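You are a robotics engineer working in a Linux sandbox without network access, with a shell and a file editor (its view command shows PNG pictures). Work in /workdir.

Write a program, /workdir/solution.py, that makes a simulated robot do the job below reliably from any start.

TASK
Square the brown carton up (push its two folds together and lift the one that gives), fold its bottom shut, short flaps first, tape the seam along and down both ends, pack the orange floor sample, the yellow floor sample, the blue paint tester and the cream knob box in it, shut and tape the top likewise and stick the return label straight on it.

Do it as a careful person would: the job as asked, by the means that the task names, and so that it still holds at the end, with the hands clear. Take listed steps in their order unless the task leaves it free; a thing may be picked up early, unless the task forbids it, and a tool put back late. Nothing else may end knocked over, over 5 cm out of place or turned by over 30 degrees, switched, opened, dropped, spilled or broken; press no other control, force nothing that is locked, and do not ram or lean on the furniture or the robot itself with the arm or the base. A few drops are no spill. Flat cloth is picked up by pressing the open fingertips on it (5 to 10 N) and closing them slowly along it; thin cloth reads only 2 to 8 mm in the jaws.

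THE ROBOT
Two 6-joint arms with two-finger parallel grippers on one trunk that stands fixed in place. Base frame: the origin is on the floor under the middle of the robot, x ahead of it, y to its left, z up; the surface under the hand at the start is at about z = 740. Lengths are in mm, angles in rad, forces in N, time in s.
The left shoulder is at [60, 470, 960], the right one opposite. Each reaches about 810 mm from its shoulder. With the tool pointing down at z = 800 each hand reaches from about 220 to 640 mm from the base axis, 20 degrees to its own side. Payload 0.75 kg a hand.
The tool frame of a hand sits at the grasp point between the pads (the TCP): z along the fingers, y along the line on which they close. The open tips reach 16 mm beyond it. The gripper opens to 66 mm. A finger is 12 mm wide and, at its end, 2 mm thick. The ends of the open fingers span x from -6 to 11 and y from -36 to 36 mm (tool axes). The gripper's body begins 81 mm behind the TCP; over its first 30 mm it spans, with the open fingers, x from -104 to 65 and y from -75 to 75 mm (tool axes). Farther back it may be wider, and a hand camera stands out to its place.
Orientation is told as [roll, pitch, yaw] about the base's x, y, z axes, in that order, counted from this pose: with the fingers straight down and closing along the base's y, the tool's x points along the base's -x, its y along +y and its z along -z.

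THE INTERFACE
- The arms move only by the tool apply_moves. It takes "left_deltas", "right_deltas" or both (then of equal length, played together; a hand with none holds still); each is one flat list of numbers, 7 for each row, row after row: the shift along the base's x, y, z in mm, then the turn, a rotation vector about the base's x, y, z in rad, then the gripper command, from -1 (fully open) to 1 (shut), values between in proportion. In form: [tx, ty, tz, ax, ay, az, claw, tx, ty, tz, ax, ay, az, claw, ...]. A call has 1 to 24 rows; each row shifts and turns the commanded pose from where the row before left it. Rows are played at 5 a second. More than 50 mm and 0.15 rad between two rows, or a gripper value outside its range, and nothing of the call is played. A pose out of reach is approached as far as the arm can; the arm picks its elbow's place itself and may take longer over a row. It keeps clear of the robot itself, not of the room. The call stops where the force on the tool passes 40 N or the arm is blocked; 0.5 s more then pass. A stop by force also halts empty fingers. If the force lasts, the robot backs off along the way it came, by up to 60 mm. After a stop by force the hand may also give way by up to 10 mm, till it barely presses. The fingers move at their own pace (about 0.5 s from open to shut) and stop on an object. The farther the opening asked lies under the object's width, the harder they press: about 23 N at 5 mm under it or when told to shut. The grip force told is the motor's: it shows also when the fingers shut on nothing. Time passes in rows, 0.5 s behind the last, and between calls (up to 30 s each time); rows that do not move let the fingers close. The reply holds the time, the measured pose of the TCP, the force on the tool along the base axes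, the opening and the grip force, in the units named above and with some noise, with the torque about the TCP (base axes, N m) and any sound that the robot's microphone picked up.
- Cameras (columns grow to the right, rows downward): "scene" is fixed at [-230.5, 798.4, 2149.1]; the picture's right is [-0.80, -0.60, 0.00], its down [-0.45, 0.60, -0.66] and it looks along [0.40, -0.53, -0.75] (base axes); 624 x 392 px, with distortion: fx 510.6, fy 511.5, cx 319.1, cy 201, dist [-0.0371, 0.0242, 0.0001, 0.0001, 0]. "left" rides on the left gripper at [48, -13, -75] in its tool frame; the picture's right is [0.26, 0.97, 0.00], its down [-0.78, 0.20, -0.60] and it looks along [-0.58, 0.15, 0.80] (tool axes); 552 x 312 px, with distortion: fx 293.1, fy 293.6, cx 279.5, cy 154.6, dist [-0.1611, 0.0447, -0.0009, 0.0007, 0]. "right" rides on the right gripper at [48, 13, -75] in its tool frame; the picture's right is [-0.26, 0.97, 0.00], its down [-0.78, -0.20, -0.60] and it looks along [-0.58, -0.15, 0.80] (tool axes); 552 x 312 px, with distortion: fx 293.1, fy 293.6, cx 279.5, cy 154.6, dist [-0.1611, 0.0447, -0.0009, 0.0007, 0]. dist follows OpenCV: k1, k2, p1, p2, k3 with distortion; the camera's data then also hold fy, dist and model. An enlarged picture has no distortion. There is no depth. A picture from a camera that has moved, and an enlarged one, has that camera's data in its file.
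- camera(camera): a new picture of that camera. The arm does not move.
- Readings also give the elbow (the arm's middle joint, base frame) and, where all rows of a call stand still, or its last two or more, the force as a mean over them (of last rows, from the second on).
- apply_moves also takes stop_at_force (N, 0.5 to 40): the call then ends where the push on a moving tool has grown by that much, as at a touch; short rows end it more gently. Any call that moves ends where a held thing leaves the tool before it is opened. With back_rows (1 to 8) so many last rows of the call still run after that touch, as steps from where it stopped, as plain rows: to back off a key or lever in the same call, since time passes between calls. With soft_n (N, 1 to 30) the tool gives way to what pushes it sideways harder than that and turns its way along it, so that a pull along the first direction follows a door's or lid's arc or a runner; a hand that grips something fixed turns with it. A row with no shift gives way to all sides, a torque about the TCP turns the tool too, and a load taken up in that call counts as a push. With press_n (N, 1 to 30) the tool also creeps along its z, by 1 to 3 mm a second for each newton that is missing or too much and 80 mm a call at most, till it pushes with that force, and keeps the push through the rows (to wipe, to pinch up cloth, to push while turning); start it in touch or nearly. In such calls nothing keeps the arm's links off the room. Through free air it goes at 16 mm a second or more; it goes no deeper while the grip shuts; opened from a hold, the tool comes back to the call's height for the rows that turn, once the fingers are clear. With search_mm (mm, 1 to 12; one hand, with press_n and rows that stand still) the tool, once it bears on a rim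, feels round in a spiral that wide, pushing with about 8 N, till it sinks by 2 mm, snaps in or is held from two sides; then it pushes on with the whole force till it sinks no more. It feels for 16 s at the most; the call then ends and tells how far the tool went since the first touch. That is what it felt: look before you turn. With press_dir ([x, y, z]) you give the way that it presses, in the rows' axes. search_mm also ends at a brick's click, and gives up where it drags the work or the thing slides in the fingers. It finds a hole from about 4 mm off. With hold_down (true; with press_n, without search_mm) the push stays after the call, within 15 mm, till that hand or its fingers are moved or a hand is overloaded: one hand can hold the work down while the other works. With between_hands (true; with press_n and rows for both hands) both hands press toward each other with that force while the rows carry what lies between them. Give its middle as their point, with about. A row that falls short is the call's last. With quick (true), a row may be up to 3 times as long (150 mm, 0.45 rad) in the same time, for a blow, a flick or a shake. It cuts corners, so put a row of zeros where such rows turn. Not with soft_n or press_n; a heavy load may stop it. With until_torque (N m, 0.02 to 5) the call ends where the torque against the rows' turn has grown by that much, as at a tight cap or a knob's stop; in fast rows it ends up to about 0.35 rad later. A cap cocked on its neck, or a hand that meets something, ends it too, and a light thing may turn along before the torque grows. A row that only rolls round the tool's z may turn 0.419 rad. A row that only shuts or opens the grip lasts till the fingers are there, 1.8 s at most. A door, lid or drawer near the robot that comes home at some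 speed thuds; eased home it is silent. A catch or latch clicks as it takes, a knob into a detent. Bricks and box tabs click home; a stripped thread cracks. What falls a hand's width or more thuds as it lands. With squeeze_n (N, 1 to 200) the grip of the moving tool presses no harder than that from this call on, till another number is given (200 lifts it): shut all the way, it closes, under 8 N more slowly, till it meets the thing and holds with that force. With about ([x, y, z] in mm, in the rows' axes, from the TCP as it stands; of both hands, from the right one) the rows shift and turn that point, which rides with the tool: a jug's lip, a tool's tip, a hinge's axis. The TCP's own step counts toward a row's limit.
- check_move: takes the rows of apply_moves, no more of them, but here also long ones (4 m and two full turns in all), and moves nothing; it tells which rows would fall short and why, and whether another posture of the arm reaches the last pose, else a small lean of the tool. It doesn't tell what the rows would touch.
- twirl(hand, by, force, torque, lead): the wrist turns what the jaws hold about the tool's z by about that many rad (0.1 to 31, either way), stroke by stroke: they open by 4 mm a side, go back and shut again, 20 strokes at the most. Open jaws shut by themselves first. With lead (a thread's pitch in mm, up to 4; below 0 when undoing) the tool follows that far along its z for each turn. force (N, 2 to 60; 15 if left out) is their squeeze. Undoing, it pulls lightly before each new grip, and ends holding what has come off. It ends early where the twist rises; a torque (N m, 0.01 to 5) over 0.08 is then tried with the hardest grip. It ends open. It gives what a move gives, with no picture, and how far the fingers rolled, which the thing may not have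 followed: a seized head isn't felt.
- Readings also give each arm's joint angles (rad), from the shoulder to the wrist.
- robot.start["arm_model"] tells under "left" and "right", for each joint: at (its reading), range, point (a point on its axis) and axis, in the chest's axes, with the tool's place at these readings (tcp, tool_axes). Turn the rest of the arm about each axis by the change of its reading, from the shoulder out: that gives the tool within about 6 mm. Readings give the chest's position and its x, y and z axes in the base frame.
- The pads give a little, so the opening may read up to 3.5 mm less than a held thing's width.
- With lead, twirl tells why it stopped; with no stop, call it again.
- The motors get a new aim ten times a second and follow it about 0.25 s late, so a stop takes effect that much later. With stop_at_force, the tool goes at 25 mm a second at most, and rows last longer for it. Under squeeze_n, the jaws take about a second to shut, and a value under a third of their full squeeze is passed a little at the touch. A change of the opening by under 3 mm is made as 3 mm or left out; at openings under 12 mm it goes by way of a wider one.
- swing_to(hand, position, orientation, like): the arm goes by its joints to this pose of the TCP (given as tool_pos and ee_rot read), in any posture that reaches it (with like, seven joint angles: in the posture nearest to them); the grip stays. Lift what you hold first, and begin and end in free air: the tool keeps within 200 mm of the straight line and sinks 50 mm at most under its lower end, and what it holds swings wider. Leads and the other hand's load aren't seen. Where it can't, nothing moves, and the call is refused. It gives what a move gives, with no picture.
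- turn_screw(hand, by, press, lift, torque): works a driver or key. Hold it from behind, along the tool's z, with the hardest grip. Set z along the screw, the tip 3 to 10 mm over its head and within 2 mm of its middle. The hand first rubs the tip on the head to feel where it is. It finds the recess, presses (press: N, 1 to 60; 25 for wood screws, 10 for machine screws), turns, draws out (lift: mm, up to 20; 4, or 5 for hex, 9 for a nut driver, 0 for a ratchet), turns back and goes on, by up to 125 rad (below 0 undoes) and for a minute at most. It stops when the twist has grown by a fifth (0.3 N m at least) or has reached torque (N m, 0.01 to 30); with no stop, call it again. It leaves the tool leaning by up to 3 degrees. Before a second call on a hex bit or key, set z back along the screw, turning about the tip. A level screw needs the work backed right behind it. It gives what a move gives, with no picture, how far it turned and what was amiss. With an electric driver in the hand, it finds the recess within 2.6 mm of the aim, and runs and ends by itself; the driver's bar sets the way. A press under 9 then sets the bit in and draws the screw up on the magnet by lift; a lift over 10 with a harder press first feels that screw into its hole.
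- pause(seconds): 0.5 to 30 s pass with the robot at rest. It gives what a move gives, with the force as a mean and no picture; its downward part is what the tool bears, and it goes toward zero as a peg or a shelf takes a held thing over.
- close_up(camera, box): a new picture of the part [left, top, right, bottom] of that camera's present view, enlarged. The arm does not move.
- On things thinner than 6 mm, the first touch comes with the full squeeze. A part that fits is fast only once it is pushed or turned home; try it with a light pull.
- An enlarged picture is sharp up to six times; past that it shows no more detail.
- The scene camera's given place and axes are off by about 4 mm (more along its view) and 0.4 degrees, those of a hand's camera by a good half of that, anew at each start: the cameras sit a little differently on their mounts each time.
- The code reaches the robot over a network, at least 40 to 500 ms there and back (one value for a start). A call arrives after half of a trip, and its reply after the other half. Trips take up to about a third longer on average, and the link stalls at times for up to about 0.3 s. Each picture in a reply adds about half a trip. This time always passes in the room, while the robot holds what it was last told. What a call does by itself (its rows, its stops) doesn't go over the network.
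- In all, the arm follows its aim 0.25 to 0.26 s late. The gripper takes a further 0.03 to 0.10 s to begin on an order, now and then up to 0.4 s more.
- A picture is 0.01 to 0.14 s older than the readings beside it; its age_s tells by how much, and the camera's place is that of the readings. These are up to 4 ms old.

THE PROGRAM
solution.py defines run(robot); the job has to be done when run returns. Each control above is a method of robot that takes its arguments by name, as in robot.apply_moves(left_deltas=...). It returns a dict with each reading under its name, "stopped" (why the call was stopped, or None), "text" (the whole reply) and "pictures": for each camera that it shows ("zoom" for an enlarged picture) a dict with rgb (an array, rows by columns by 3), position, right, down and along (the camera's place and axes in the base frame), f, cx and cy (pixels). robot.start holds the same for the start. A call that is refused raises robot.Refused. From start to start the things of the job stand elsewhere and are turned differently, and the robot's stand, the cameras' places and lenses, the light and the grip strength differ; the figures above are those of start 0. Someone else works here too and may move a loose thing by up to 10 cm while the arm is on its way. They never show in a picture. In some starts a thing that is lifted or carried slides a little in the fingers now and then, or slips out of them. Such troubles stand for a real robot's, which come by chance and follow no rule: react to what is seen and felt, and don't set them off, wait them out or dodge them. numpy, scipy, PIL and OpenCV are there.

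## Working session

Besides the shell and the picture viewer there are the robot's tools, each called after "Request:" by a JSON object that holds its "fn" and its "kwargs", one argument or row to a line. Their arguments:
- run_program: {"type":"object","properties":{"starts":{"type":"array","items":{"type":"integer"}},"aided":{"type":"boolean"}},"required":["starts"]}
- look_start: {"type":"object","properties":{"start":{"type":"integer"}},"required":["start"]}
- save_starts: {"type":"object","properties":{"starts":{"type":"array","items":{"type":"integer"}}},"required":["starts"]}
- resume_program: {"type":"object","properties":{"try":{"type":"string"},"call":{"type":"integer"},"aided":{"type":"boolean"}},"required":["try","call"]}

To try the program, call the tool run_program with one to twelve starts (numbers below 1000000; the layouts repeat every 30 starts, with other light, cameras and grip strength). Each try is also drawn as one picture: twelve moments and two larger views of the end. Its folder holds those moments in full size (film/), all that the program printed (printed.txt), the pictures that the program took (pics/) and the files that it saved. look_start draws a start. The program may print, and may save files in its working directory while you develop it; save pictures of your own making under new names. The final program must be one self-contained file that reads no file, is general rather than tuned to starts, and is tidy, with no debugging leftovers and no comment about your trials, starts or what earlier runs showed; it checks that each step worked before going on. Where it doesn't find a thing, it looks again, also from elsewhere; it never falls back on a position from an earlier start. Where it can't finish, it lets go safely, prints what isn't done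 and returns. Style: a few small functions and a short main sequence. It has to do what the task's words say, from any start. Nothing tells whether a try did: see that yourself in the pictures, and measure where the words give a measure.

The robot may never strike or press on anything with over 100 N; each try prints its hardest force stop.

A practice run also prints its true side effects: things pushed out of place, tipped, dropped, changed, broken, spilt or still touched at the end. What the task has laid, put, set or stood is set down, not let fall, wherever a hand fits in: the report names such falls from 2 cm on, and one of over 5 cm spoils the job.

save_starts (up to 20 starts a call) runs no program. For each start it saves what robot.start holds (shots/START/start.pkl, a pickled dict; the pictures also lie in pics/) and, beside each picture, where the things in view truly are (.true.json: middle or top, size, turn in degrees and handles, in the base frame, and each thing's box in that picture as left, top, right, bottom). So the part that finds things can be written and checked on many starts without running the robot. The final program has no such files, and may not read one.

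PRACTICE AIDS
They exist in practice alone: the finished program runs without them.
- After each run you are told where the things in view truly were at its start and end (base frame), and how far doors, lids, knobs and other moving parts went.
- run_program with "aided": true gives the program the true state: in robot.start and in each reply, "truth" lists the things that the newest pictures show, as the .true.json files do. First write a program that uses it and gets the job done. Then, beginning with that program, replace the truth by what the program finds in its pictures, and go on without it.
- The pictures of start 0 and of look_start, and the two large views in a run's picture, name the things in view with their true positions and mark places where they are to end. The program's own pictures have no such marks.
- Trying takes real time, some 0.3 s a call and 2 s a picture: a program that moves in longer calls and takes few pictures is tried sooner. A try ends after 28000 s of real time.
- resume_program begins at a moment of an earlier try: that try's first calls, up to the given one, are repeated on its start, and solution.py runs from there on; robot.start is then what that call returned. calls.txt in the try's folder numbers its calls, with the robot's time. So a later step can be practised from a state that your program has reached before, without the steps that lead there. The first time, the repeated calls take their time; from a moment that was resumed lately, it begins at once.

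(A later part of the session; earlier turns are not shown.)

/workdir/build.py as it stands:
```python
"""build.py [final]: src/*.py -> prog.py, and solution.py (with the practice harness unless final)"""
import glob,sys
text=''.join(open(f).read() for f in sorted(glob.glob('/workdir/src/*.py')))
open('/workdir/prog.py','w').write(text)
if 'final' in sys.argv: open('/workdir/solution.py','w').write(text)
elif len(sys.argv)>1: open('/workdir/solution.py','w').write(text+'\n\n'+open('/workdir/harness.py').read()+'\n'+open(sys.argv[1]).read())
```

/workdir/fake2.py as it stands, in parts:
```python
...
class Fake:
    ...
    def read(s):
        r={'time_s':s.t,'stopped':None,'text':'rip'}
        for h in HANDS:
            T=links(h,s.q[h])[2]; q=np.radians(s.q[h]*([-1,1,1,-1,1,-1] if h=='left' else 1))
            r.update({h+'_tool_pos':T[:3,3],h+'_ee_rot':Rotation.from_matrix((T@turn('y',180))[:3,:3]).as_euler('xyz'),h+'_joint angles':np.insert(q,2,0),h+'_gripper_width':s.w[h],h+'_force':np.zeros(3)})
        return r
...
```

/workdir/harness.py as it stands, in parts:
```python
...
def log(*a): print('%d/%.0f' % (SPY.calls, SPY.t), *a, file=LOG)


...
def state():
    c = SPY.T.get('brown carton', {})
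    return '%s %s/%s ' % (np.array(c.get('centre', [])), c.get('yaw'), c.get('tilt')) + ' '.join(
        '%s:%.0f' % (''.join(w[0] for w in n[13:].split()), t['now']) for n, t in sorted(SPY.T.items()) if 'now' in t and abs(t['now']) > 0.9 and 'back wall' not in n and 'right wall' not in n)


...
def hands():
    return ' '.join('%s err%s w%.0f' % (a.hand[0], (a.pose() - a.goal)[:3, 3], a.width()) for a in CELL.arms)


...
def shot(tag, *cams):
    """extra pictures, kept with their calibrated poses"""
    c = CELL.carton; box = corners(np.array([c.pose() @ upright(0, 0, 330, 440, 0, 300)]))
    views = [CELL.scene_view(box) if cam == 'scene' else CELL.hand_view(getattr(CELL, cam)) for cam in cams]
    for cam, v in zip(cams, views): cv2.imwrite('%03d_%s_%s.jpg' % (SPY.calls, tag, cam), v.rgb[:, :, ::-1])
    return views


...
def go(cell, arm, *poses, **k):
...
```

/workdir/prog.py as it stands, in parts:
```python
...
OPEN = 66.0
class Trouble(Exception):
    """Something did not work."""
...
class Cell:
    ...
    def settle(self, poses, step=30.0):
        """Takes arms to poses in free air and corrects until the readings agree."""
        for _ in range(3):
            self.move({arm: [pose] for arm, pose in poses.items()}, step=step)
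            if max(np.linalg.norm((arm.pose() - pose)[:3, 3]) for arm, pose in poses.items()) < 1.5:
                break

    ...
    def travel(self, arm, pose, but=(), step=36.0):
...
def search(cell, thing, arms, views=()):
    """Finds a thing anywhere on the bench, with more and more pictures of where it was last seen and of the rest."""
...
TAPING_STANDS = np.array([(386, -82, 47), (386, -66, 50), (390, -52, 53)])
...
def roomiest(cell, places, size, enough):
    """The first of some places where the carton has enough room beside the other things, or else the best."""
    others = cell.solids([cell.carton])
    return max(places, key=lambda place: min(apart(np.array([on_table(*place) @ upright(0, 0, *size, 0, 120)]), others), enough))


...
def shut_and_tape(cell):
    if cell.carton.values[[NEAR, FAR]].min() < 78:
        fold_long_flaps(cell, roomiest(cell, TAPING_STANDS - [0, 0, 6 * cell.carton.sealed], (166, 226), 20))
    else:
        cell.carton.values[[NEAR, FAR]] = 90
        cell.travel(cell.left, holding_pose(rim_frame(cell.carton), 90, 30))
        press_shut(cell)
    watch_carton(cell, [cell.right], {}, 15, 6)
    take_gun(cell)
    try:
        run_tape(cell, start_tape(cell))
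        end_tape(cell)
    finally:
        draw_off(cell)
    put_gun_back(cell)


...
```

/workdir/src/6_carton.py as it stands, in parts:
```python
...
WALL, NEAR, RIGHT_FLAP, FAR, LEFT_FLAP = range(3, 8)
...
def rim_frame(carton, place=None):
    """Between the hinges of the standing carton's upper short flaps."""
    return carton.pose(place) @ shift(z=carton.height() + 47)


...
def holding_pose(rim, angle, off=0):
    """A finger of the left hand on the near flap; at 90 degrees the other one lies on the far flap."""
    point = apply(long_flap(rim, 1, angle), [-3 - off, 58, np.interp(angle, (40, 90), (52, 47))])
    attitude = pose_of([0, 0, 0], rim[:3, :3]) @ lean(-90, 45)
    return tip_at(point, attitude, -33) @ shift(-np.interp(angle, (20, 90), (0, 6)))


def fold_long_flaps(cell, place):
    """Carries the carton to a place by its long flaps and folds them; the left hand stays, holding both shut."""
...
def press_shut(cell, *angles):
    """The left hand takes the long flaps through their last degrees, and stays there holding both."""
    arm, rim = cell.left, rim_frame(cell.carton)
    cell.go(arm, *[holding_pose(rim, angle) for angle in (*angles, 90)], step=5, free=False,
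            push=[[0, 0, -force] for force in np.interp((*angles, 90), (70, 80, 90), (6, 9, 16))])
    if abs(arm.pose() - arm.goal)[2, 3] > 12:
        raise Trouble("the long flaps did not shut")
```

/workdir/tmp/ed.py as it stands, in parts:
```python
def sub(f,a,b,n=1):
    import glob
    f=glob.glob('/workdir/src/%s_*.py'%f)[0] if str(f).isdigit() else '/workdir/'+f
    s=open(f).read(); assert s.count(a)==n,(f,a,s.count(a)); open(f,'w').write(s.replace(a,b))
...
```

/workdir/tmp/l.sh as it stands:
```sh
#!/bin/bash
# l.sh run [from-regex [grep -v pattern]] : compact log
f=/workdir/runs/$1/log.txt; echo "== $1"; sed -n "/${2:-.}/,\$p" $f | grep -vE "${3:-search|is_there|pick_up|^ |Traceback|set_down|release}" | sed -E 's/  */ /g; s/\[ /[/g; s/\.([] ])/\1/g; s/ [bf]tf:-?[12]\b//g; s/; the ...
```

```bash
cd /workdir; cat src/7_goods.py; cat src/4_arms.py | sed -n '60,247p'
```

```text
# ---------------------------------------------------------------- loose things

WORK_AREA = np.array([block([240, -300, 700], [600, 205, 800]), block([240, 200, 700], [420, 290, 800])])
LANES = {"orange sample": ((25,), 0), "yellow sample": ((-10, 3), 0), "knob box": ((-25,), 0), "paint tester": ((8,), 20)}
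PACKING_TILT = 12
TILTS, SKEWS = (PACKING_TILT, 24, 35, 46), (0, 12, -12)


def breadth(thing):
    return 2 * halves(thing.boxes)[-1, 1]


def top_grasps(thing, tilts=(PACKING_TILT,)):
    """Tool poses across a thing's middle, in its frame."""
    point = [0, 0, max(corners(thing.boxes)[:, 2].max() - 16, 4)]
    return [tip_at(point, lean(azimuth, tilt)) for tilt in tilts for azimuth in range(0, 360, 180 if thing.turning else 20)]


def above(pose):
    return shift(z=50) @ pose @ shift(25, 0, -20)


def choose(cell, arm, thing, grasps, place=None, skews=(0,)):
    """A grasp for which an arm has room at the thing's place, and the same as the hand comes, askew if need be."""
    place = thing.pose() if place is None else place
    opening = 22 if thing is cell.label else min(breadth(thing) + 20, OPEN)
    for skew in skews:
        for grasp in grasps:
            askew = pose_of(grasp[:3, 3], turn("z", skew)[:3, :3] @ grasp[:3, :3])
            if cell.room(arm, [place @ askew, above(place @ askew)], [thing], opening) > 3:
                return grasp, askew
    return None


def hover(cell, arm, thing, grasps, skews=(0,)):
    """Brings the hand before a thing and makes sure from there where that lies; gives a grasp and its pose."""
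    for attempt in range(2):
        views = [look(cell, arm, corners(thing.solids()).mean(0), 300 if thing in (cell.gun, cell.label) else 250, attempt)]
        if not is_there(cell, thing, views, 0.72):
            search(cell, thing, [arm], views)
        choice = choose(cell, arm, thing, grasps, skews=skews)
        if choice is None:
            raise Trouble(f"the {thing.name} cannot be reached")
        arm.opening = 22 if thing is cell.label else OPEN
        cell.travel(arm, above(thing.pose() @ choice[1]))
        if is_there(cell, copy(thing), [cell.hand_view(arm)], 0.7):
            break
    return choice[0], thing.pose() @ choice[1]


def holds(arm):
    return arm.load and abs(arm.width() - breadth(arm.load)) < 9


def check_hold(arm):
    if not holds(arm):
        raise Trouble(f"the {arm.load.name} is not in the fingers")


def pick_up(cell, arm, thing, grasps, skews=(0,), squeeze=10):
    """Takes a thing and lifts it a little."""
    grasp, pose = hover(cell, arm, thing, grasps, skews)
    arm.opening = min(breadth(thing) + 30, OPEN)
    cell.settle({arm: shift(z=30) @ pose})
    if cell.go(arm, pose, step=8, stop_at_force=15):
        raise Trouble(f"the fingers met something at the {thing.name}")
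    cell.settle({arm: pose})
    cell.grip({arm: 0}, squeeze_n=squeeze)
    arm.load, arm.grasp = thing, grasp
    check_hold(arm)
    cell.go(arm, shift(z=45) @ pose, step=12)
    check_hold(arm)


def release(cell, arm, values, gap=14):
    thing, arm.load = arm.load, None
    thing.values = np.array(values, float)
    cell.grip({arm: min(breadth(thing) + gap, OPEN)}, squeeze_n=200)


def set_down(cell, arm, values):
    """Sets what the hand holds down at these values on its base."""
    pose = arm.load.pose(values) @ arm.grasp
    cell.travel(arm, shift(z=35) @ pose, step=30)
    cell.settle({arm: shift(z=8) @ pose}, step=12)
    cell.go(arm, shift(z=-2) @ pose, step=4, free=False, stop_at_force=20)
    check_hold(arm)
    release(cell, arm, values)
    cell.go(arm, shift(z=60) @ pose, step=15)


def is_ready(cell, thing, values=None):
    """Whether a thing lies out of the carton's way, and so that the left hand can take it for packing."""
    return apart(thing.solids(values), cell.reserved) > 0 and choose(cell, cell.left, thing, top_grasps(thing), thing.pose(values))


def parking(cell, arm):
    """A free place, far to the left, where what the hand holds will lie ready."""
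    thing, others = arm.load, cell.solids([cell.carton])
    thing.base = shift(z=TABLE)
    places = sorted(grid(range(330, 660, 20), range(235, 375, 15), range(-180, 180, 30)),
                    key=lambda values: values[0] - 2 * values[1] + 0.2 * abs(values[2] - thing.values[2]))
    for gap, values in product((25, 8), places):
        solids = thing.solids(values)
        if (corners(solids)[:, 0].min() > 300 and corners(solids)[:, 1].max() < 398 and apart(solids, others) > gap
                and is_ready(cell, thing, values) and choose(cell, arm, thing, [arm.grasp], thing.pose(values))):
            return values
    raise Trouble(f"there is no room for the {thing.name}")


def midway(cell, arm):
    """A place, on the flat carton or clear of it, where the left hand can take over what the right one holds."""
    thing, carton = arm.load, cell.carton
    for values in sorted(grid(range(340, 500, 20), range(-80, 81, 20), range(-180, 180, 20)), key=lambda values: abs(values[1])):
        on_top = carton.covers(corners(thing.solids(values)))
        thing.base = shift(z=TABLE + 10 * on_top)
        if (apart(thing.solids(values), cell.solids([carton] * int(on_top))) > 25
                and choose(cell, arm, thing, [arm.grasp], thing.pose(values))
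                and choose(cell, cell.left, thing, top_grasps(thing), thing.pose(values))):
            return values
    raise Trouble(f"there is no place to hand the {thing.name} over")


def nearer_arm(cell, thing):
    return cell.left if thing.values[1] > 0 else cell.right


def corridor(cell, thing):
    """The room that a thing needs to be dragged straight toward the nearer shoulder till it is in reach."""
    way = shoulder(nearer_arm(cell, thing).hand)[:2] - thing.values[:2]
    length, width = max(np.linalg.norm(way) - 575, 0), np.linalg.norm(halves(thing.boxes)[0, :2]) * 2 + 20
    return on_table(*thing.values[:2], np.degrees(np.arctan2(way[1], way[0]))) @ upright(length / 2 + 15, 0, length + width - 30, width, 0, 60)


def draw_near(cell, arm, thing):
    """Drags a thing that lies too far off for a grasp by the shortest free way toward the shoulder."""
    top = apply(thing.pose(), [0, 0, corners(thing.boxes)[:, 2].max() + 2])
    inward = (shoulder(arm.hand) - top) * [1, 1, 0]
    spots = [pressing(arm, top + near * inward / np.linalg.norm(inward)) for near in range(-8, 21, 2)]
    start, others = apply(hover(cell, arm, thing, inverse(thing.pose()) @ spots)[1], TIP), cell.solids([thing])
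    for move in sorted(grid(span(260, 20), span(260, 20), [0]), key=np.linalg.norm):
        moves = np.linspace([0, 0, 0], move, 6)
        if (np.hypot(*thing.values[:2] + (move - shoulder(arm.hand))[:2]) < 585
                and all(apart(shift(*part) @ thing.solids(), others) > 9 for part in moves[2:])):
            drag(cell, {arm: start + moves}, 5)
            thing.values[:2] += move[:2]
            return
    raise Trouble(f"the {thing.name} is hemmed in")


def difficulty(cell, thing):
    """0 if the left hand can take a thing, 1 if only the right one can, 2 if neither."""
    grasps = top_grasps(thing, TILTS)
    return next((k for k, arm in enumerate(cell.arms) if choose(cell, arm, thing, grasps, skews=SKEWS)), 2)


def bring_on(cell, thing, stage):
    """Takes a thing one stage further on its way to where it lies ready."""
    if stage == 2:
        arm = nearer_arm(cell, thing)
        draw_near(cell, arm, thing)
    else:
        arm = cell.arms[stage]
        pick_up(cell, arm, thing, top_grasps(thing, TILTS), SKEWS)
        set_down(cell, arm, (parking, midway)[stage](cell, arm))
    if arm is cell.right:
        cell.travel(arm, rest_pose(arm))


def check_grasp(cell, arm):
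    """Sees how the thing that a hand holds lies between its fingers."""
    view, thing, pose = cell.hand_view(arm), arm.load, arm.pose() @ inverse(arm.grasp)
    values, fit = refine([view], Outline(thing.boxes, 3, thing.rounds), lambda values: ([view.pose], pose @ nudge(values) @ thing.boxes),
                         np.zeros(6), np.zeros(6), [8, 2, 4, 1, 5, 2], (24, 16, 10, 6, 4, 3, 2))
    if fit > 0.8:
        arm.grasp = inverse(nudge(values)) @ arm.grasp


def stow(cell, thing):
    """Lays a thing in its lane. The hand nearly fills the carton, so it tilts about its middle to reach a side."""
    arm, rim, (tilts, floor) = cell.left, rim_frame(cell.carton), LANES[thing.name]
    side = np.sign(tilts[0])

    def inside(x, tilt, z=None):
        attitude = turn("y", -tilt) @ lean(-90, PACKING_TILT)
        rail, points = apply(attitude, [-5, 0, -93]), corners(attitude @ arm.held())
        return rim @ shift(x - rail[0], -points[:, 1].mean(), floor - 96 - points[:, 2].min() if z is None else z - rail[2]) @ attitude

    pick_up(cell, arm, thing, top_grasps(thing))
    cell.travel(arm, inside(-35 * side, 20 * side, 254), step=30)
    check_grasp(cell, arm)
    last = [inside(0, tilt) for tilt in tilts]
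    way = [inside(x * side, 20 * side, z) for x, z in ((-35, 215), (-35, 185), (-35, 168), (10, 138), (10, 115), (-7, 88), (-7, 61))]
    cell.go(arm, way[0], step=12)
    cell.go(arm, way[1], step=8)
    cell.go(arm, *way[2:5], step=12, free=False)
    cell.go(arm, *[pose for pose in way[5:] if pose[2, 3] > last[0][2, 3] + 12], *[shift(z=8) @ pose for pose in last], last[-1],
            step=8, free=False)
    cell.go(arm, shift(z=-2 - np.clip((arm.pose() - arm.goal)[2, 3], 0, 10)) @ last[-1], step=4, free=False)
    leave = shift(z=30) @ last[-1], inside(0, 0.7 * tilts[-1], 144), inside(0, 0, 234)
    check_hold(arm)
    release(cell, arm, thing.values, 8)
    cell.things.remove(thing)
    cell.go(arm, leave[0], step=8, free=False)
    cell.go(arm, *leave[1:], step=15)
    def rows(self, poses, forces):
        """Rows for a path, each joint led by its friction lag and by its give under the loads."""
        q, rows, self.trail = posture(self.hand, self.goal, self.joints()), [], []
        for pose, force in zip(poses, forces):
            before, q = q, posture(self.hand, pose, q)
            self.lead = np.clip(self.lead + 4 * (q - before), -FRICTION_LAG, FRICTION_LAG)
            give = deflection(self.hand, q, force, self.contact)
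            if self.load:
                give += deflection(self.hand, q, [0, 0, self.load.weight], self.held()[:, :3, 3].mean(0))
            aim = np.clip(q - self.offset + self.lead + give, JOINT_LOW, JOINT_HIGH)
            row = step_between(self.command, links(self.hand, aim)[2])
            row /= max(1, np.linalg.norm(row[:3]) / 49, np.linalg.norm(row[3:]) / 0.148)
            rows += [*row, 1 - 2 * self.opening / OPEN]
            self.command, self.goal, self.force = stepped(self.command, row), pose, force
            self.trail.append((self.command, pose))
        return [float(value) for value in rows]

    def clearance(self, postures, obstacles, opening=None):
        """At each posture, the least gap between the obstacles and the arm with what it holds."""
        gripper = hand_solids(self.hand, opening or max(self.opening, self.width()))
        load = samples(self.held(), 20) if self.load and not opening else np.zeros((0, 3))
        result = []
        for q in postures:
            points = np.r_[self.outline.on(arm_solids(self.hand, q, gripper))[0], apply(links(self.hand, q)[2], load)]
            rough = gaps(points[::8], obstacles).min(1)
            result.append(gaps(points, obstacles[rough < rough.min() + 60]).min())
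        return np.array(result)


def rest_pose(arm):
    return tip_at([300, 400 * arm.side, 1060], lean(0, 20))


class Cell:
    """The robot and what is known of the things before it."""

    def __init__(self, robot):
        self.robot, self.reply = robot, robot.start
        self.arms = self.left, self.right = [Arm(hand, robot.start) for hand in HANDS]
        self.carton, self.things, self.unexplored, self.reserved = Carton(), [], [BENCH], WORK_AREA
        self.label, self.gun, *self.goods = make_things()
        self.droop = self.gun_width = 0
        self.wall = min(-610, corners(self.right.solids(self.right.joints()))[:, 1].min() - 40)
        self.scene, self.errors = View(robot.start["pictures"]["scene"]), np.zeros((5, 6))

    def solids(self, but=()):
        """Of the things that lie on the bench."""
        but = [*but, self.left.load, self.right.load]
        return np.array([solid for thing in self.things if thing not in but for solid in thing.solids()]).reshape(-1, 4, 4)

    def fixtures(self, but=()):
        return np.array([FURNITURE[1], block([-200, self.wall - 100, 500], [950, self.wall, 1800]),
                         *self.unexplored, *self.solids(but)])

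    def obstacles(self, arm, but=()):
        other = self.right if arm is self.left else self.left
        return np.array([FURNITURE[0], *self.fixtures(but), *other.solids(other.joints()), *other.pose() @ other.held()])

    def take(self, reply):
        self.reply = self.left.reading = self.right.reading = reply

    def move(self, paths, step=30.0, free=True, wait=0, push=None, **options):
        """Takes each arm through its poses. `free` says that they end touching nothing firm; `push` gives for
        an arm the force that it exerts at each pose, or at all of them. Tells whether a sought touch came."""
        forces = {arm: np.broadcast_to((push or {}).get(arm, arm.force), (len(paths[arm]), 3)) for arm in paths}
        poses, pushes = {arm: [arm.goal] for arm in paths}, {arm: [arm.force] for arm in paths}
        for i, targets in enumerate(zip(*paths.values())):
            steps = {arm: step_between(poses[arm][-1], target) for arm, target in zip(paths, targets)}
            count = 1 + int(max(max(np.linalg.norm(s[:3]) / step, np.linalg.norm(s[3:]) / 0.11,
                                    np.linalg.norm(forces[arm][i] - pushes[arm][-1]) / 2.5) for arm, s in steps.items()))
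            for arm in paths:
                poses[arm] += [stepped(poses[arm][-1], steps[arm] * (k + 1) / count) for k in range(count)]
                pushes[arm] += list(np.linspace(pushes[arm][-1], forces[arm][i], count + 1)[1:])
        for arm in paths:
            poses[arm], pushes[arm] = (rows[arm][1:] + rows[arm][-1:] * wait for rows in (poses, pushes))
        if self.play(poses, pushes, options):
            return True
        for arm in paths if free else ():
            arm.make_up()
        return False

    def play(self, poses, pushes, options):
        """Plays a row for each pose, and goes on where a row fell a little short. Tells whether a sought touch came."""
        done = 0
        while done < max(map(len, poses.values())):
            deltas = {arm.hand + "_deltas": arm.rows(poses[arm][done:done + 24], pushes[arm][done:done + 24]) for arm in poses}
            try:
                self.take(self.robot.apply_moves(**deltas, **options))
            except self.robot.Refused as refusal:
                self.reply = {**self.reply, "stopped": str(refusal)}
            row, short = min(re.findall(r"\(row (\d+): [^\n]*?short by ([\d.]+) mm", self.reply["text"]), default=(24, 0))
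            if self.reply["stopped"] or float(short) > 20:
                for arm in poses:
                    arm.resume()
                if self.reply["stopped"] and "stop_at_force" in options:
                    return True
                raise Trouble(f"a move was stopped ({self.reply['stopped'] or 'out of reach'})")
            for arm in poses if short else ():
                arm.command, arm.goal = arm.trail[int(row) - 1]
                arm.make_up()
            done += int(row)
        return False

    def go(self, arm, *poses, push=None, **options):
        return self.move({arm: list(poses)}, push=None if push is None else {arm: push}, **options)

    def settle(self, poses, step=30.0):
        """Takes arms to poses in free air and corrects until the readings agree."""
        for _ in range(3):
            self.move({arm: [pose] for arm, pose in poses.items()}, step=step)
            if max(np.linalg.norm((arm.pose() - pose)[:3, 3]) for arm, pose in poses.items()) < 1.5:
                break

    def grip(self, openings, **options):
        for arm, opening in openings.items():
            arm.opening = opening
        self.move({arm: [arm.goal] for arm in openings}, wait=3, free=False, **options)

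    def room(self, arm, poses, but=(), opening=None):
        """The least of the gaps (mm) and of the joints' rooms (half degrees) at these poses."""
        postures = [posture(arm.hand, pose) for pose in poses]
        joints = 2 * min(map(joint_room, postures))
        return joints if joints < 0 else min(joints, arm.clearance(postures, self.fixtures(but), opening).min())

    def routes(self, arm, pose, but=()):
        """Ways by the joints to a pose, the most direct first, each with the mm by which it comes too near anything."""
        obstacles, ends = self.obstacles(arm, but), (arm.goal, pose)
        rooms = arm.clearance([posture(arm.hand, end) for end in ends], obstacles)
        for via in ([], [rest_pose(arm)]):
            for lifts in (0, 0), (0, 80), (80, 0), (80, 80), (0, 180), (180, 0), (180, 180), (280, 280):
                first, last = (shift(z=0.7 * lift) @ end @ shift(z=-0.3 * lift) for lift, end in zip(lifts, ends))
                stops = ([posture(arm.hand, stop, arm.joints()) for stop in (arm.goal, first)]
                         + [posture(arm.hand, stop) for stop in (*via, last, pose)])
                way = [q for a, b in zip(stops, stops[1:])
                       for q in np.linspace(a, b, int(np.ceil(np.abs(b - a) / [3, 3, 4, 6, 5, 6]).max()) + 1)[1:]]
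                path = np.array([*(links(arm.hand, q)[2] for q in way), pose])
                need = np.min([np.minimum(room - 3 + 0.15 * np.linalg.norm((path - end)[:, :3, 3], axis=1), 25)
                               for room, end in zip(rooms, ends)], 0)
                if all(np.abs(q - np.clip(q, JOINT_LOW, JOINT_HIGH)).max() < 8 and q[2] > CRANK + 1 for q in stops[2 - bool(lifts[0]):]):
                    yield path, np.max(need[:-1] - arm.clearance(way, obstacles), initial=0)

    def travel(self, arm, pose, but=(), step=36.0):
        best, lack = None, 12
        for path, short in self.routes(arm, pose, but):
            if short < lack:
                best, lack = path, short
            if lack == 0:
                break
        if best is None:
            raise Trouble(f"the {arm.hand} hand has no free way")
        self.go(arm, *best, step=step)

    def view(self, picture, arm=None):
        """A picture of the scene camera, or of the one on an arm, with its true pose."""
        blockers = np.concatenate([one.solids(one.joints(), one.width())[:12 if one is arm else None] for one in self.arms])
        view = View(picture)
        view.arm, view.joints = arm, arm and arm.joints() - arm.offset
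        view.pose = self.camera_pose(view, self.errors)
        view.blockers = inverse(view.pose) @ blockers
        return view

    def camera_pose(self, view, errors):
        """`errors` holds in five rows each arm's joint offsets, each hand camera's error and the scene camera's."""
        if view.arm is None:
            return self.scene.pose @ nudge(errors[4]) @ inverse(self.scene.pose) @ view.told
        k = self.arms.index(view.arm)
        return view.arm.correction(view.joints, errors[k]) @ view.told @ nudge(errors[2 + k])

    def hand_view(self, arm):
        return self.view(self.robot.camera(camera=arm.hand)["pictures"][arm.hand], arm)

    def scene_view(self, points):
        """An enlarged picture of the part of the scene that holds these points."""
        pixels = np.clip(self.scene.project(points), 0, self.scene.size - 1)
        box = [*np.maximum(pixels.min(0) - 12, 0), *np.minimum(pixels.max(0) + 12, self.scene.size)]
        return self.view(self.robot.close_up(camera="scene", box=[int(edge) for edge in box])["pictures"]["zoom"])

    def viewpoints(self, arm, target, distance, steepness=0.55, side=(0, 0, 1)):
        """Free poses, the easiest first, from which the hand's camera sees a point past the fingers, from one side."""
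        sight = arm.mount[:3, :3] @ [0, -0.15, 0.99]
        attitudes = [lean(*angles) for angles in grid(range(-180, 180, 30), (0, 25, 50, 75), range(-135, 181, 45))]
        poses = [shift(*target) @ attitude @ shift(*-arm.mount[:3, 3] - distance * sight)
                 for attitude in attitudes if attitude[:3, :3] @ sight @ side < -steepness]
        easy, obstacles = posture(arm.hand, rest_pose(arm)), self.obstacles(arm)
        options = [(posture(arm.hand, pose), pose) for pose in poses if 200 < pose[0, 3] < 620]
        for q, pose in sorted(options, key=lambda option: np.abs((option[0] - easy) * [2, 1, 1, 1, 1, 0.5]).sum()):
            if joint_room(q) > 10 and arm.clearance([q], obstacles) > 45:
                yield pose
```

```bash
cd /workdir/tmp; cat ed.py; cat ../harness.py | head -120; cat e5.py
```

```text
def sub(f,a,b,n=1):
    import glob
    f=glob.glob('/workdir/src/%s_*.py'%f)[0] if str(f).isdigit() else '/workdir/'+f
    s=open(f).read(); assert s.count(a)==n,(f,a,s.count(a)); open(f,'w').write(s.replace(a,b))
def redef(f,name,text):
    """replaces a top-level function"""
    import glob,re
    f=glob.glob('/workdir/src/%s_*.py'%f)[0]; s=open(f).read()
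    m=re.search(r'^(def|class) %s\b.*?(?=\n\n\n|\n?\Z)'%name,s,re.S|re.M); assert m,name
    open(f,'w').write(s[:m.start()]+text.strip('\n')+s[m.end():])
# ================================================================ practice harness (not part of the final program)
import pickle, os, glob, sys, time, traceback
np.set_printoptions(precision=0, suppress=True, linewidth=200)
NAMES = {'label': 'return label', 'tape gun': 'red tape gun', 'orange sample': 'orange floor sample', 'yellow sample': 'yellow floor sample',
         'knob box': 'cream knob box', 'paint tester': 'blue paint tester'}
LOG = open('log.txt', 'w', buffering=1)
SPY = CELL = None
def log(*a): print('%d/%.0f' % (SPY.calls, SPY.t), *a, file=LOG)


class Spy:
    def __init__(s, robot):
        s.robot, s.start, s.T, s.calls, s.t = robot, robot.start, {}, 0, robot.start.get('time_s', 0)
        s.Refused = robot.Refused; s.note(robot.start)

    def note(s, r):
        s.now = {t['name']: t for t in r.get('truth', [])}; s.T.update(s.now); s.t = r.get('time_s', s.t); return r

    def __getattr__(s, name):
        def call(**k):
            s.calls += 1; r = s.note(getattr(s.robot, name)(**k))
            if r.get('stopped'): log('!!', r['stopped'][:150], where())
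            for line in r.get('text', '').split('\n'):
                if 'heard' in line and 'rip' not in line or 'out of reach' in line: log('  ~', line[:150], where())
            return r
        return call


def where():
    return [f'{f.name}:{f.lineno}' for f in traceback.extract_stack() if f.filename == __file__ and f.lineno < FIRST_LINE and f.name not in ('move', 'go', 'until', 'run')][-2:]
FIRST_LINE = open(__file__).read().split('# =========')[0].count('\n')


def state():
    c = SPY.T.get('brown carton', {})
    return '%s %s/%s ' % (np.array(c.get('centre', [])), c.get('yaw'), c.get('tilt')) + ' '.join(
        '%s:%.0f' % (''.join(w[0] for w in n[13:].split()), t['now']) for n, t in sorted(SPY.T.items()) if 'now' in t and abs(t['now']) > 0.9 and 'back wall' not in n and 'right wall' not in n)


def true_values(th):
    t = SPY.T.get(NAMES[th.name])
    if not t: return np.zeros(3)
    P = on_table(*t['centre'][:2], t['yaw'] + 90 * (th.name == 'label')) @ (shift(38, 10) if 'gun' in th.name else np.eye(4))
    return np.r_[P[:2, 3], yaw_of(P)]


def miss(th):
    e = th.values[:3] - true_values(th); e[2] = (e[2] + 90) % 180 - 90 if th.turning else 0
    return e


def true_droop():
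    g = SPY.T.get('red tape gun')
    if not g: return ''
    d = np.array(g['centre']) - g['handles'][0]; d = CELL.right.pose()[:3, :3].T @ d; return 'true %.0f' % np.degrees(np.arctan2(d[2], d[0]))


def hands():
    return ' '.join('%s err%s w%.0f' % (a.hand[0], (a.pose() - a.goal)[:3, 3], a.width()) for a in CELL.arms)


def traced(name, tell):
    f = globals()[name]
    def g(*a, **k):
        try: r = f(*a, **k)
        except Trouble as e: log(name, 'TROUBLE', e); raise
        log(name, *tell(r, *a)); return r
    g.__name__ = name; globals()[name] = g


def shot(tag, *cams):
    """extra pictures, kept with their calibrated poses"""
    c = CELL.carton; box = corners(np.array([c.pose() @ upright(0, 0, 330, 440, 0, 300)]))
    views = [CELL.scene_view(box) if cam == 'scene' else CELL.hand_view(getattr(CELL, cam)) for cam in cams]
    for cam, v in zip(cams, views): cv2.imwrite('%03d_%s_%s.jpg' % (SPY.calls, tag, cam), v.rgb[:, :, ::-1])
    return views


def keep(name, views, **more):
    pickle.dump(([{k: v for k, v in view.__dict__.items() if k not in ('slopes', 'arm')} for view in views], dict(SPY.T), more), open(name + '.pkl', 'wb'))


_locate = locate
def locate(views, thing, *a, **k):
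    before = thing.values.copy(); fit = _locate(views, thing, *a, **k); locate.fit, locate.values = fit, thing.values
    if isinstance(thing, (Carton, HeldGun)) and SPY and SPY.t > 150:
        keep('%03d_%s' % (SPY.calls, type(thing).__name__), views, a=a[:3], before=before, values=thing.values, base=thing.base, fit=fit,
             pitch=getattr(thing, 'pitch', 0), sealed=getattr(thing, 'sealed', 0), others=CELL.solids([thing]))
    return fit


traced('watch_carton', lambda r, cell, *a: ('fit %.2f' % locate.fit, cell.carton.values, '|', state()))
traced('is_there', lambda r, cell, th, *a: (th.name, 'fit %.2f' % locate.fit, th.values, 'miss', miss(th)))
traced('pick_up', lambda r, cell, arm, th, *a: (th.name, hands()))
traced('set_down', lambda r, cell, arm, v: (v,))
traced('search', lambda r, cell, th, *a: (th.name, th.values, 'miss', miss(th)))
traced('survey', lambda r, cell: (cell.errors[:2].round(1).tolist(), cell.carton.values[:3], *[miss(th) for th in cell.things[1:]]))
traced('measure_gun', lambda r, cell: ('droop %.0f' % r, 'grip %.1f' % cell.reply['right_grip_force'], cell.right.width(), true_droop()))
traced('tape_shows', lambda r, cell, *a: (''.join('.#'[int(x)] for x in r),))
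traced('label_shows', lambda r, cell: (r, 'fit %.2f' % locate.fit, locate.values, SPY.T['return label'] if SPY.T else ''))
traced('release', lambda r, cell, arm, *a: ((arm.pose() - arm.goal)[:3, 3],))
traced('let_go', lambda r, cell: ())
_refine = refine
def refine(*a, **k):
    refine.last = _refine(*a, **k); return refine.last
traced('check_grasp', lambda r, cell, arm: ('fit %.2f' % refine.last[1], refine.last[0]))


def contents():
    c = SPY.T.get('brown carton')
    if not c: return ''
    P = inverse(on_table(*c['centre'][:2], c['yaw'] + 90) @ shift(-81.5))
    return ' '.join('%s%s/%.0f/%s' % (n[0], apply(P, SPY.T[NAMES[n]]['centre']), (SPY.T[NAMES[n]]['yaw'] - c['yaw'] + 90) % 180 - 90, SPY.T[NAMES[n]].get('tilt')) for n in LANES)
traced('draw_near', lambda r, cell, arm, th: (th.name, th.values))
for _name in 'raise_flap lift_wall stand_up fold_short_flaps fold_long_flaps end_tape lay_down stow stick_label put_gun_back slide'.split():
    traced(_name, lambda r, cell, *a, n=_name: (shot(n, 'scene') and '', r if r is not None else '', hands(), '|', state()))


ROLLS = 1
_go = Cell.go
RESUME='/workdir/runs/098_start24/ckpt_5.pkl'
LAST=6; ROLLS=2
_rt=run_tape
def run_tape(cell,level):
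    log('level',level); _rt(cell,level); raise SystemExit
def let_go(cell): raise SystemExit
```

```bash
cd /workdir/tmp; sed -n '120,200p' ../harness.py; python3 - <<'E'
from ed import *
sub(9,'''    if cell.carton.values[[NEAR, FAR]].min() < 78:
        fold_long_flaps(cell, roomiest(cell, TAPING_STANDS - [0, 0, 6 * cell.carton.sealed], (166, 226), 20))
    else:
        cell.carton.values[[NEAR, FAR]] = 90
        cell.travel(cell.left, holding_pose(rim_frame(cell.carton), 90, 30))
        press_shut(cell)
''','''    if cell.carton.values[[NEAR, FAR]].min() < 39:
        fold_long_flaps(cell, roomiest(cell, TAPING_STANDS - [0, 0, 6 * cell.carton.sealed], (166, 226), 20))
    else:
        shut_again(cell)
''')
s=open('../src/6_carton.py').read()
s+='''

def shut_again(cell):
    """Presses long flaps that have been folded and have sprung up shut from above, a finger on each."""
    arm, rim = cell.left, rim_frame(cell.carton)
    arm.opening = OPEN
    cell.travel(arm, holding_pose(rim, 90, 110))
    cell.settle({arm: holding_pose(rim, 90, 75)}, step=15)
    cell.go(arm, holding_pose(rim, 90, 15), push=[0, 0, -3], step=6, free=False)
    cell.carton.values[[NEAR, FAR]] = 90
    press_shut(cell)
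'''
open('../src/6_carton.py','w').write(s)
E
cat > e6.py <<'E'
RESUME='/workdir/runs/102_start28/ckpt_9.pkl'
LAST=10
_tg=take_gun
def take_gun(cell):
    take_gun.n+=1
    shot('held','scene'); log('holding', hands(), state())
    if take_gun.n<=2: raise Trouble('test')
    _tg(cell)
take_gun.n=0
E
cd ..; python3 build.py tmp/e6.py; grep "checkpoint [59]" runs/102_start28/log.txt
```

```text
_go = Cell.go
def go(cell, arm, *poses, **k):
    r = _go(cell, arm, *poses, **k)
    if ROLLS and arm.load is cell.gun and k.get('push') is not None:
        heard = [l[7:] for l in cell.reply['text'].split('\n') if l.startswith('heard')]; rim = inverse(rim_frame(cell.carton)); true = ''
        for cam in ('right', 'scene') if ROLLS > 1 else ():
            SPY.camera(camera=cam); g = SPY.now.get('red tape gun')
            if g:
                c = np.array(g['centre']); d = c - g['handles'][0]; d /= np.linalg.norm(d); z = (arm.pose() @ inverse(arm.grasp))[:3, 2]; z = z - d * (z @ d)
                true = apply(rim @ pose_of(c, np.column_stack([d, np.cross(z, d), z])) @ turn('z', -10.3), [141, -49.5, 0]); break
        if ROLLS > 1 and len(true):
            c = apply(rim, SPY.T['brown carton']['centre']); true = true - [c[0] - 81.5 * np.sign(c[0]), c[1], 0]
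        log('  roll', apply(rim @ arm.goal @ inverse(arm.grasp), ROLLER)[1:], 'read', apply(rim @ arm.pose() @ inverse(arm.grasp), ROLLER), true, np.array(cell.reply['right_force']) @ rim[:3, :3].T, 'w%.1f' % arm.width(), *heard)
    return r
Cell.go = go


TRACE = open('trace.txt', 'w', buffering=1)
_move = Cell.move
def move(cell, paths, **k):
    try: return _move(cell, paths, **k)
    finally: print(SPY.calls, where(), *['%s err%s w%.1f F%s q%s' % (a.hand[0], (a.pose() - a.goal)[:3, 3], a.width(), np.array(cell.reply[a.hand + '_force']), a.joints()) for a in paths], '|', state(), file=TRACE)
Cell.move = move


def checkpoint(number):
    CELL.take(SPY.pause(seconds=0.5))
    plain = lambda o, *no: {k: v for k, v in o.__dict__.items() if k not in no}
    pickle.dump(dict(cell=plain(CELL, 'robot', 'reply', 'arms', 'left', 'right', 'carton', 'things', 'scene', 'label', 'gun', 'goods'), scene=plain(CELL.scene),
                     arms=[plain(a, 'reading', 'outline', 'load') for a in CELL.arms], calls=SPY.calls, number=number, T=SPY.T, loads=[a.load and a.load.name for a in CELL.arms],
                     things=[(plain(t, 'boxes'), t in CELL.things) for t in (CELL.carton, CELL.label, CELL.gun, *CELL.goods)]), open('ckpt_%s.pkl' % number, 'wb'))
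    log('== checkpoint', number, 'after', STEPS[number - 1][0] if isinstance(number, int) else '', contents() if number in (8, 9) and SPY.T else '')


def restore(path):
    d = pickle.load(open(path, 'rb')); cell = Cell.__new__(Cell); cell.__dict__.update(d['cell']); cell.robot, cell.reply = SPY, SPY.start
    cell.scene = View.__new__(View); cell.scene.__dict__.update(d['scene']); cell.arms = cell.left, cell.right = [Arm.__new__(Arm) for _ in HANDS]
    for a, v in zip(cell.arms, d['arms']):
        a.__dict__.update(v); a.reading, a.load = SPY.start, None; a.outline = Outline(a.solids(a.joints(), OPEN), 20)
    things = cell.carton, cell.label, cell.gun, *cell.goods = [Carton(), *make_things()]
    for t, (v, _) in zip(things, d['things']): t.values, t.base = v['values'], v['base']
    cell.carton.pitch, cell.carton.sealed = d['things'][0][0]['pitch'], d['things'][0][0]['sealed']
    cell.droop = getattr(cell, 'droop', 0); cell.gun_width = getattr(cell, 'gun_width', 22); cell.things = [t for t, (_, on) in zip(things, d['things']) if on]; SPY.calls, SPY.T = d['calls'], d['T']
    for a, name in zip(cell.arms, d.get('loads', ())): a.load = next((t for t in things if t.name == name), None)
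    return cell, d['number']


def snap_before(name):
    f = globals()[name]
    def g(*a, **k):
        checkpoint(name + str(SPY.calls)); return f(*a, **k)
    g.__name__ = name; globals()[name] = g


def begin(robot):
    """resumes from the checkpoint whose time matches"""
    global SPY, CELL
    import resource, signal
    try: resource.setrlimit(resource.RLIMIT_CPU, (700, 710)); signal.alarm(4000)
    except Exception as e: print('no watchdog', e)
    SPY = Spy(robot)
    CELL, first = restore(RESUME) if SPY.t > 1 else (Cell(SPY), 0)
    return CELL, first


RESUME, LAST = None, 99
def run(robot):
    cell, first = begin(robot)
    for number in range(first, min(len(STEPS), LAST)):
        try:
            STEPS[number][1](cell); checkpoint(number + 1)
        except Exception as e:
            log('STOP in', STEPS[number][0], repr(e), '' if isinstance(e, Trouble) else traceback.format_exc()[-700:]); print('STOP in', STEPS[number][0], e)
            try: shot('stop', 'scene'); let_go(cell)
            except Exception: log(traceback.format_exc())
            return
    print('done')
211/585 == checkpoint 5 after fold the short bottom flaps 
489/1257 == checkpoint 9 after fold the short top flaps o[55. -5. 17.]/0/0 y[ 4. -1. 17.]/-2/0 k[-52.  -2.  26.]/-1/0 p[ 14. -10.  48.]/-47/0
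```

Request:
{"fn": "resume_program", "kwargs": {
  "try": "102_start28",
  "call": 489,
  "aided": true
}}

```text
start 28: the program ran to its end; ended at 1865 s after 238 calls; force stops 0; side effects: none; picture: runs/104_start28/film.png
truly, at the start (base frame, mm): brown carton middle [428.0, 20.0, 742.0], turned -90.0 degrees; orange floor sample middle [308.0, 272.0, 750.0], turned -69.0 degrees; brown carton inside top [383.0, 20.0, 823.0], turned -90.0 degrees; yellow floor sample middle [416.0, 225.0, 750.0], turned -92.0 degrees; blue paint tester middle [604.0, 163.0, 760.0], turned -48.0 degrees; cream knob box middle [634.0, 255.0, 759.0], turned 144.0 degrees; return label middle [648.0, -250.0, 815.0], turned -90.0 degrees; brown carton back bottom flap middle [337.0, -140.0, 751.0], turned to 0.0 degrees (shut 90.0, open 0.0); brown carton left bottom flap middle [341.0, 50.0, 748.0], turned to 0.0 degrees (shut 90.0, open 0.0); brown carton back wall middle [428.0, -140.0, 751.0], turned to 178.0 degrees (shut 90.0, open 0.0); brown carton left wall middle [428.0, 50.0, 748.0], turned to 2.0 degrees (shut 90.0, open 0.0); brown carton front bottom flap middle [337.0, 20.0, 742.0], turned to 0.0 degrees (shut 90.0, open 0.0); brown carton left top flap middle [515.0, 50.0, 748.0], turned to 0.0 degrees (shut 90.0, open 0.0); brown carton back top flap middle [519.0, -140.0, 751.0], turned to 0.0 degrees (shut 90.0, open 0.0); brown carton front top flap middle [519.0, 20.0, 742.0], turned to 0.0 degrees (shut 90.0, open 0.0); red tape gun middle [452.0, -368.0, 769.0], turned 5.0 degrees
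truly, at the end (base frame, mm): brown carton middle [448.0, -22.0, 792.0], turned -49.0 degrees; return label middle [648.0, -250.0, 815.0], turned -90.0 degrees; brown carton right top flap middle [433.0, -133.0, 837.0], turned to 93.6 degrees (shut 90.0, open 0.0); brown carton left top flap middle [343.0, -23.0, 836.0], turned to 94.9 degrees (shut 90.0, open 0.0); brown carton left wall middle [315.0, 7.0, 792.0], turned to 87.7 degrees (shut 90.0, open 0.0); brown carton right wall middle [461.0, -163.0, 792.0], turned to 87.7 degrees (shut 90.0, open 0.0); brown carton back top flap middle [359.0, -107.0, 843.0], turned to 90.1 degrees (shut 90.0, open 0.0); brown carton front top flap middle [417.0, -49.0, 843.0], turned to 90.4 degrees (shut 90.0, open 0.0); brown carton back wall middle [328.0, -133.0, 792.0], turned to 92.3 degrees (shut 90.0, open 0.0); red tape gun middle [446.0, -375.0, 769.0], turned 2.0 degrees; label feeder middle [674.0, -250.0, 777.0], turned -90.0 degrees
truly, parts that move: brown carton back bottom flap turns from 90 (shut) to 0 (open) degrees: 0 at the start, -82 to 90.4 on the way, 90 at the end; brown carton left bottom flap turns from 90 (shut) to 0 (open) degrees: 0 at the start, -12.1 to 167.2 on the way, 89.7 at the end; brown carton back wall turns from 90 (shut) to 0 (open) degrees: 178 at the start, 45 to 178 on the way, 92.3 at the end; brown carton left wall turns from 90 (shut) to 0 (open) degrees: 2 at the start, 2 to 135 on the way, 87.7 at the end; brown carton front bottom flap turns from 90 (shut) to 0 (open) degrees: 0 at the start, -0.4 to 90.4 on the way, 90 at the end; brown carton left top flap turns from 90 (shut) to 0 (open) degrees: 0 at the start, -12.4 to 166.3 on the way, 94.9 at the end; brown carton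 back top flap turns from 90 (shut) to 0 (open) degrees: 0 at the start, -4 to 90.4 on the way, 90.1 at the end; brown carton front top flap turns from 90 (shut) to 0 (open) degrees: 0 at the start, -1.2 to 90.5 on the way, 90.4 at the end
done
```

```bash
cd /workdir; W=200 tmp/l.sh 104_start28 | grep -v roll | head -40
```

```text
== 104_start28
511/1311 fold_long_flaps l err[-6 -0 -2] w65 r err[2 -1 -2] w28 | [448 -21 792] -49.0/90 bbf:90 btf:89 fbf:90 ftf:90 lbf:90 ltf:95 lw:88 rbf:90 rtf:94
515/1319 watch_carton fit 0.80 [389 -77 41 92 90 96 90 98] | [448 -21 792] -49.0/90 bbf:90 btf:90 fbf:90 ftf:90 lbf:90 ltf:95 lw:88 rbf:90 rtf:94
516/1319 holding l err[-6 -0 -3] w65 r err[1 2 8] w66 [448 -21 792] -49.0/90 bbf:90 btf:90 fbf:90 ftf:90 lbf:90 ltf:95 lw:88 rbf:90 rtf:94
524/1341 let_go
528/1350 watch_carton fit 0.75 [388 -77 41 92 90 96 90 98] | [447 -21 792] -49.0/90 bbf:90 btf:53 fbf:90 ftf:53 lbf:90 ltf:95 lw:88 rbf:90 rtf:94
539/1384 tape_shows ............#...
543/1395 watch_carton fit 0.94 [389 -77 40 92 54 96 54 98] | [447 -21 792] -49.0/90 bbf:90 btf:53 fbf:90 ftf:53 lbf:90 ltf:95 lw:88 rbf:90 rtf:94
550/1410 watch_carton fit 0.77 [389 -78 41 92 90 96 90 98] | [447 -21 792] -49.0/90 bbf:90 btf:90 fbf:90 ftf:90 lbf:90 ltf:95 lw:88 rbf:90 rtf:94
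551/1410 holding l err[-0 5 -3] w65 r err[-1 -1 -1] w66 [447 -21 792] -49.0/90 bbf:90 btf:90 fbf:90 ftf:90 lbf:90 ltf:95 lw:88 rbf:90 rtf:94
559/1432 let_go
563/1441 watch_carton fit 0.76 [388 -77 41 92 90 96 90 98] | [447 -21 792] -49.0/90 bbf:90 btf:53 fbf:90 ftf:53 lbf:90 ltf:95 lw:88 rbf:90 rtf:94
574/1474 tape_shows ...#........#...
578/1485 watch_carton fit 0.94 [388 -77 40 92 54 96 54 98] | [447 -21 792] -49.0/90 bbf:90 btf:53 fbf:90 ftf:53 lbf:90 ltf:95 lw:88 rbf:90 rtf:94
585/1500 watch_carton fit 0.78 [389 -78 41 92 90 96 90 98] | [447 -21 792] -49.0/90 bbf:90 btf:90 fbf:90 ftf:90 lbf:90 ltf:95 lw:88 rbf:90 rtf:94
586/1500 holding l err[0 3 -3] w65 r err[-1 -0 0] w66 [447 -21 792] -49.0/90 bbf:90 btf:90 fbf:90 ftf:90 lbf:90 ltf:95 lw:88 rbf:90 rtf:94
609/1555 let_go
619/1580 watch_carton fit 0.78 [388 -76 41 92 90 96 90 98] | [448 -21 792] -49.0/90 bbf:90 btf:53 fbf:90 ftf:53 lbf:90 ltf:95 lw:88 rbf:90 rtf:94
631/1628 tape_shows ..#.............
635/1638 watch_carton fit 0.93 [388 -78 40 92 55 96 55 98] | [448 -21 792] -49.0/90 bbf:90 btf:53 fbf:90 ftf:53 lbf:90 ltf:95 lw:88 rbf:90 rtf:94
644/1656 watch_carton fit 0.78 [389 -77 41 92 90 96 90 98] | [448 -21 792] -49.0/90 bbf:90 btf:90 fbf:90 ftf:90 lbf:90 ltf:95 lw:88 rbf:90 rtf:94
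645/1656 holding l err[-1 4 -3] w65 r err[-2 -0 0] w66 [448 -21 792] -49.0/90 bbf:90 btf:90 fbf:90 ftf:90 lbf:90 ltf:95 lw:88 rbf:90 rtf:94
660/1685 measure_gun droop 41 grip 21.7 21.9 true 40
665/1697 measure_gun droop 40 grip 22.0 21.9 true 40
670/1706 measure_gun droop 38 grip 22.5 21.9 true 38
697/1772 end_tape l err[3 5 1] w0 r err[-1 -2 -11] w24 | [448 -22 792] -49.0/90 bbf:90 btf:90 fbf:90 ftf:90 lbf:90 ltf:95 lw:88 rbf:90 rtf:94
699/1779 ~ heard: snap ['draw_off:1624', 'play:654']
710/1814 put_gun_back l err[-3 -0 7] w0 r err[1 1 2] w48 | [448 -22 792] -49.0/90 bbf:90 btf:90 fbf:90 ftf:90 lbf:90 ltf:95 lw:88 rbf:90 rtf:94
715/1828 watch_carton fit 0.87 [389 -79 40 92 90 96 90 98] | [448 -22 792] -49.0/90 bbf:90 btf:90 fbf:90 ftf:90 lbf:90 ltf:95 lw:88 rbf:90 rtf:94
726/1862 tape_shows ################
727/1864 == checkpoint 10 after shut and tape the top 
```

```bash
cd /workdir; for d in runs/09[5-8]_* runs/102_*; do [ -f $d/log.txt ] && python3 - $d <<'E'
import sys,re
s=open(sys.argv[1]+'/log.txt').read()
m=re.search(r"label_shows (\w+) fit (\S+) (\[.*?\]) (.*)",s)
if m:
    c=re.findall(r"stick_label.*\| (\[.*?\]) (\S+)/",s); f=re.findall(r"is_there label fit \S+ (\[.*?\])",s)
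    y=re.search(r"'yaw': ([-\d.]+)",m.group(4)); w=re.findall(r"watch_carton fit \S+ (\[.*?\])",s)[-1]
    if c and y: print(sys.argv[1][5:], m.group(1), m.group(3), 'skew %.0f'%(float(y.group(1))-float(c[-1][1])-90), 'carton',c[-1][1], w[:16], 'feeder', f[-1])
E
done 2>&1 | tail -45; tmp/l.sh 102_start17 "checkpoint 10" xxx
```

```text
095_start5 True [-37.   1.  91.] skew 1 carton -73.0 [397.   6.  17.  feeder [ 616. -173.  -13.]
096_start4 True [-39.   3.  88.] skew -2 carton -73.0 [396.   6.  17.  feeder [ 719. -260.    4.]
096_start8 True [-35.   3.  89.] skew -1 carton -73.0 [397.   7.  18.  feeder [ 669. -389.    1.]
097_start1 True [-36.  -2.  89.] skew -1 carton -75.0 [397.   7.  16.  feeder [ 656. -295.    0.]
097_start11 True [-36.  -4.  90.] skew 0 carton -75.0 [399.   5.  15.  feeder [ 675. -361.  -10.]
097_start12 True [-36.   0.  90.] skew -1 carton -73.0 [397.   6.  16.  feeder [ 645. -198.    7.]
097_start13 True [-36.  -4.  89.] skew 0 carton -72.0 [399.   4.  18.  feeder [ 647. -251.   -1.]
097_start14 True [-41.   1.  90.] skew -1 carton -73.0 [398.   8.  16.  feeder [ 697. -205.   -1.]
097_start16 True [-38.  -3.  91.] skew 0 carton -73.0 [398.   6.  16.  feeder [ 701. -211.   -9.]
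097_start18 True [-37.  -1.  88.] skew -1 carton -73.0 [398.   8.  17.  feeder [ 647. -383.    0.]
097_start2 True [-40.   2.  90.] skew 1 carton -73.0 [398.   7.  18.  feeder [ 662. -177.    1.]
097_start9 True [-32.  -2.  86.] skew -4 carton -74.0 [397.   6.  16.  feeder [ 643. -230.   11.]
098_start0 True [-39.   3.  91.] skew 0 carton -73.0 [398.   3.  17.  feeder [ 680. -325.   -2.]
098_start15 True [-38.   2.  91.] skew 1 carton -70.0 [392. -13.  20.  feeder [ 651. -244.    0.]
098_start19 True [-40.   3.  89.] skew 1 carton -76.0 [396.   4.  16.  feeder [ 685. -250.   -6.]
098_start20 True [-42.   2.  90.] skew 1 carton -74.0 [396.   4.  16.  feeder [ 644. -200.   -0.]
098_start21 True [-35.   2.  93.] skew 3 carton -74.0 [399.   6.  16.  feeder [ 686. -282.   23.]
098_start22 True [-40.   3.  95.] skew 5 carton -74.0 [397.   2.  16.  feeder [ 742. -328.   16.]
098_start23 True [-42.   2.  91.] skew 1 carton -74.0 [397.   7.  16.  feeder [ 663. -198.   12.]
098_start24 True [-38.   2.  90.] skew 1 carton -73.0 [397.   5.  18.  feeder [ 699. -198.    0.]
098_start25 True [-36.   0.  91.] skew 1 carton -73.0 [396.   4.  17.  feeder [ 648. -199.   -0.]
102_start10 True [-35.   5.  91.] skew 2 carton -74.0 [396.   6.  17.  feeder [ 707. -289.    6.]
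102_start17 True [-49.   4. 100.] skew 9 carton -67.0 [392.   2.  22.  feeder [ 663. -191.   -1.]
102_start24 True [-42.   4.  91.] skew 2 carton -74.0 [397.   4.  16.  feeder [ 699. -198.    0.]
102_start26 True [-38.   3.  92.] skew 1 carton -74.0 [396.  -0.  16.  feeder [ 686. -267.    5.]
102_start29 True [-38.   1.  88.] skew -1 carton -73.0 [400.   7.  17.  feeder [ 721. -267.   -0.]
102_start3 True [-44.   4.  96.] skew 5 carton -73.0 [401.   7.  17.  feeder [ 727. -349.    7.]
102_start6 True [-40.   1.  90.] skew 0 carton -75.0 [397.   8.  15.  feeder [ 699. -366.   -7.]
102_start7 True [-39.   4.  91.] skew 1 carton -73.0 [396.   5.  16.  feeder [ 690. -340.   -0.]
== 102_start17
623/1302 == checkpoint 10 after shut and tape the top 
634/1323 slide l err[4 0 -1] w0 r err[1 0 -7] w0 | [471 41 792] -67.0/90 bbf:90 btf:90 fbf:90 ftf:90 lbf:90 ltf:95 lw:88 rbf:90 rtf:93
638/1331 watch_carton fit 0.87 [392 2 22 92 90 97 90 97] | [471 41 792] -67.0/90 bbf:90 btf:90 fbf:90 ftf:90 lbf:90 ltf:95 lw:88 rbf:90 rtf:93
641/1338 is_there label fit 0.95 [660 -189 -1] miss [-7 -7 -1]
645/1351 is_there label fit 0.85 [663 -191 -1] miss [-4 -9 -1]
679/1415 stick_label l err[1 -2 0] w48 r err[5 2 5] w14 | [471 42 792] -67.0/90 bbf:90 btf:90 fbf:90 ftf:90 lbf:90 ltf:94 lw:88 rbf:90 rtf:93
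684/1430 label_shows True fit 0.96 [-49 4 100] {'name': 'return label', 'centre': [347.0, -9.0, 845.0], 'size': [76.0, 114.0, 0.0], 'yaw': 32.0, 'tilt': 0, 'foo
685/1431 == checkpoint 11 after label it 
691/1448 == checkpoint 12 after clear the hands 
```

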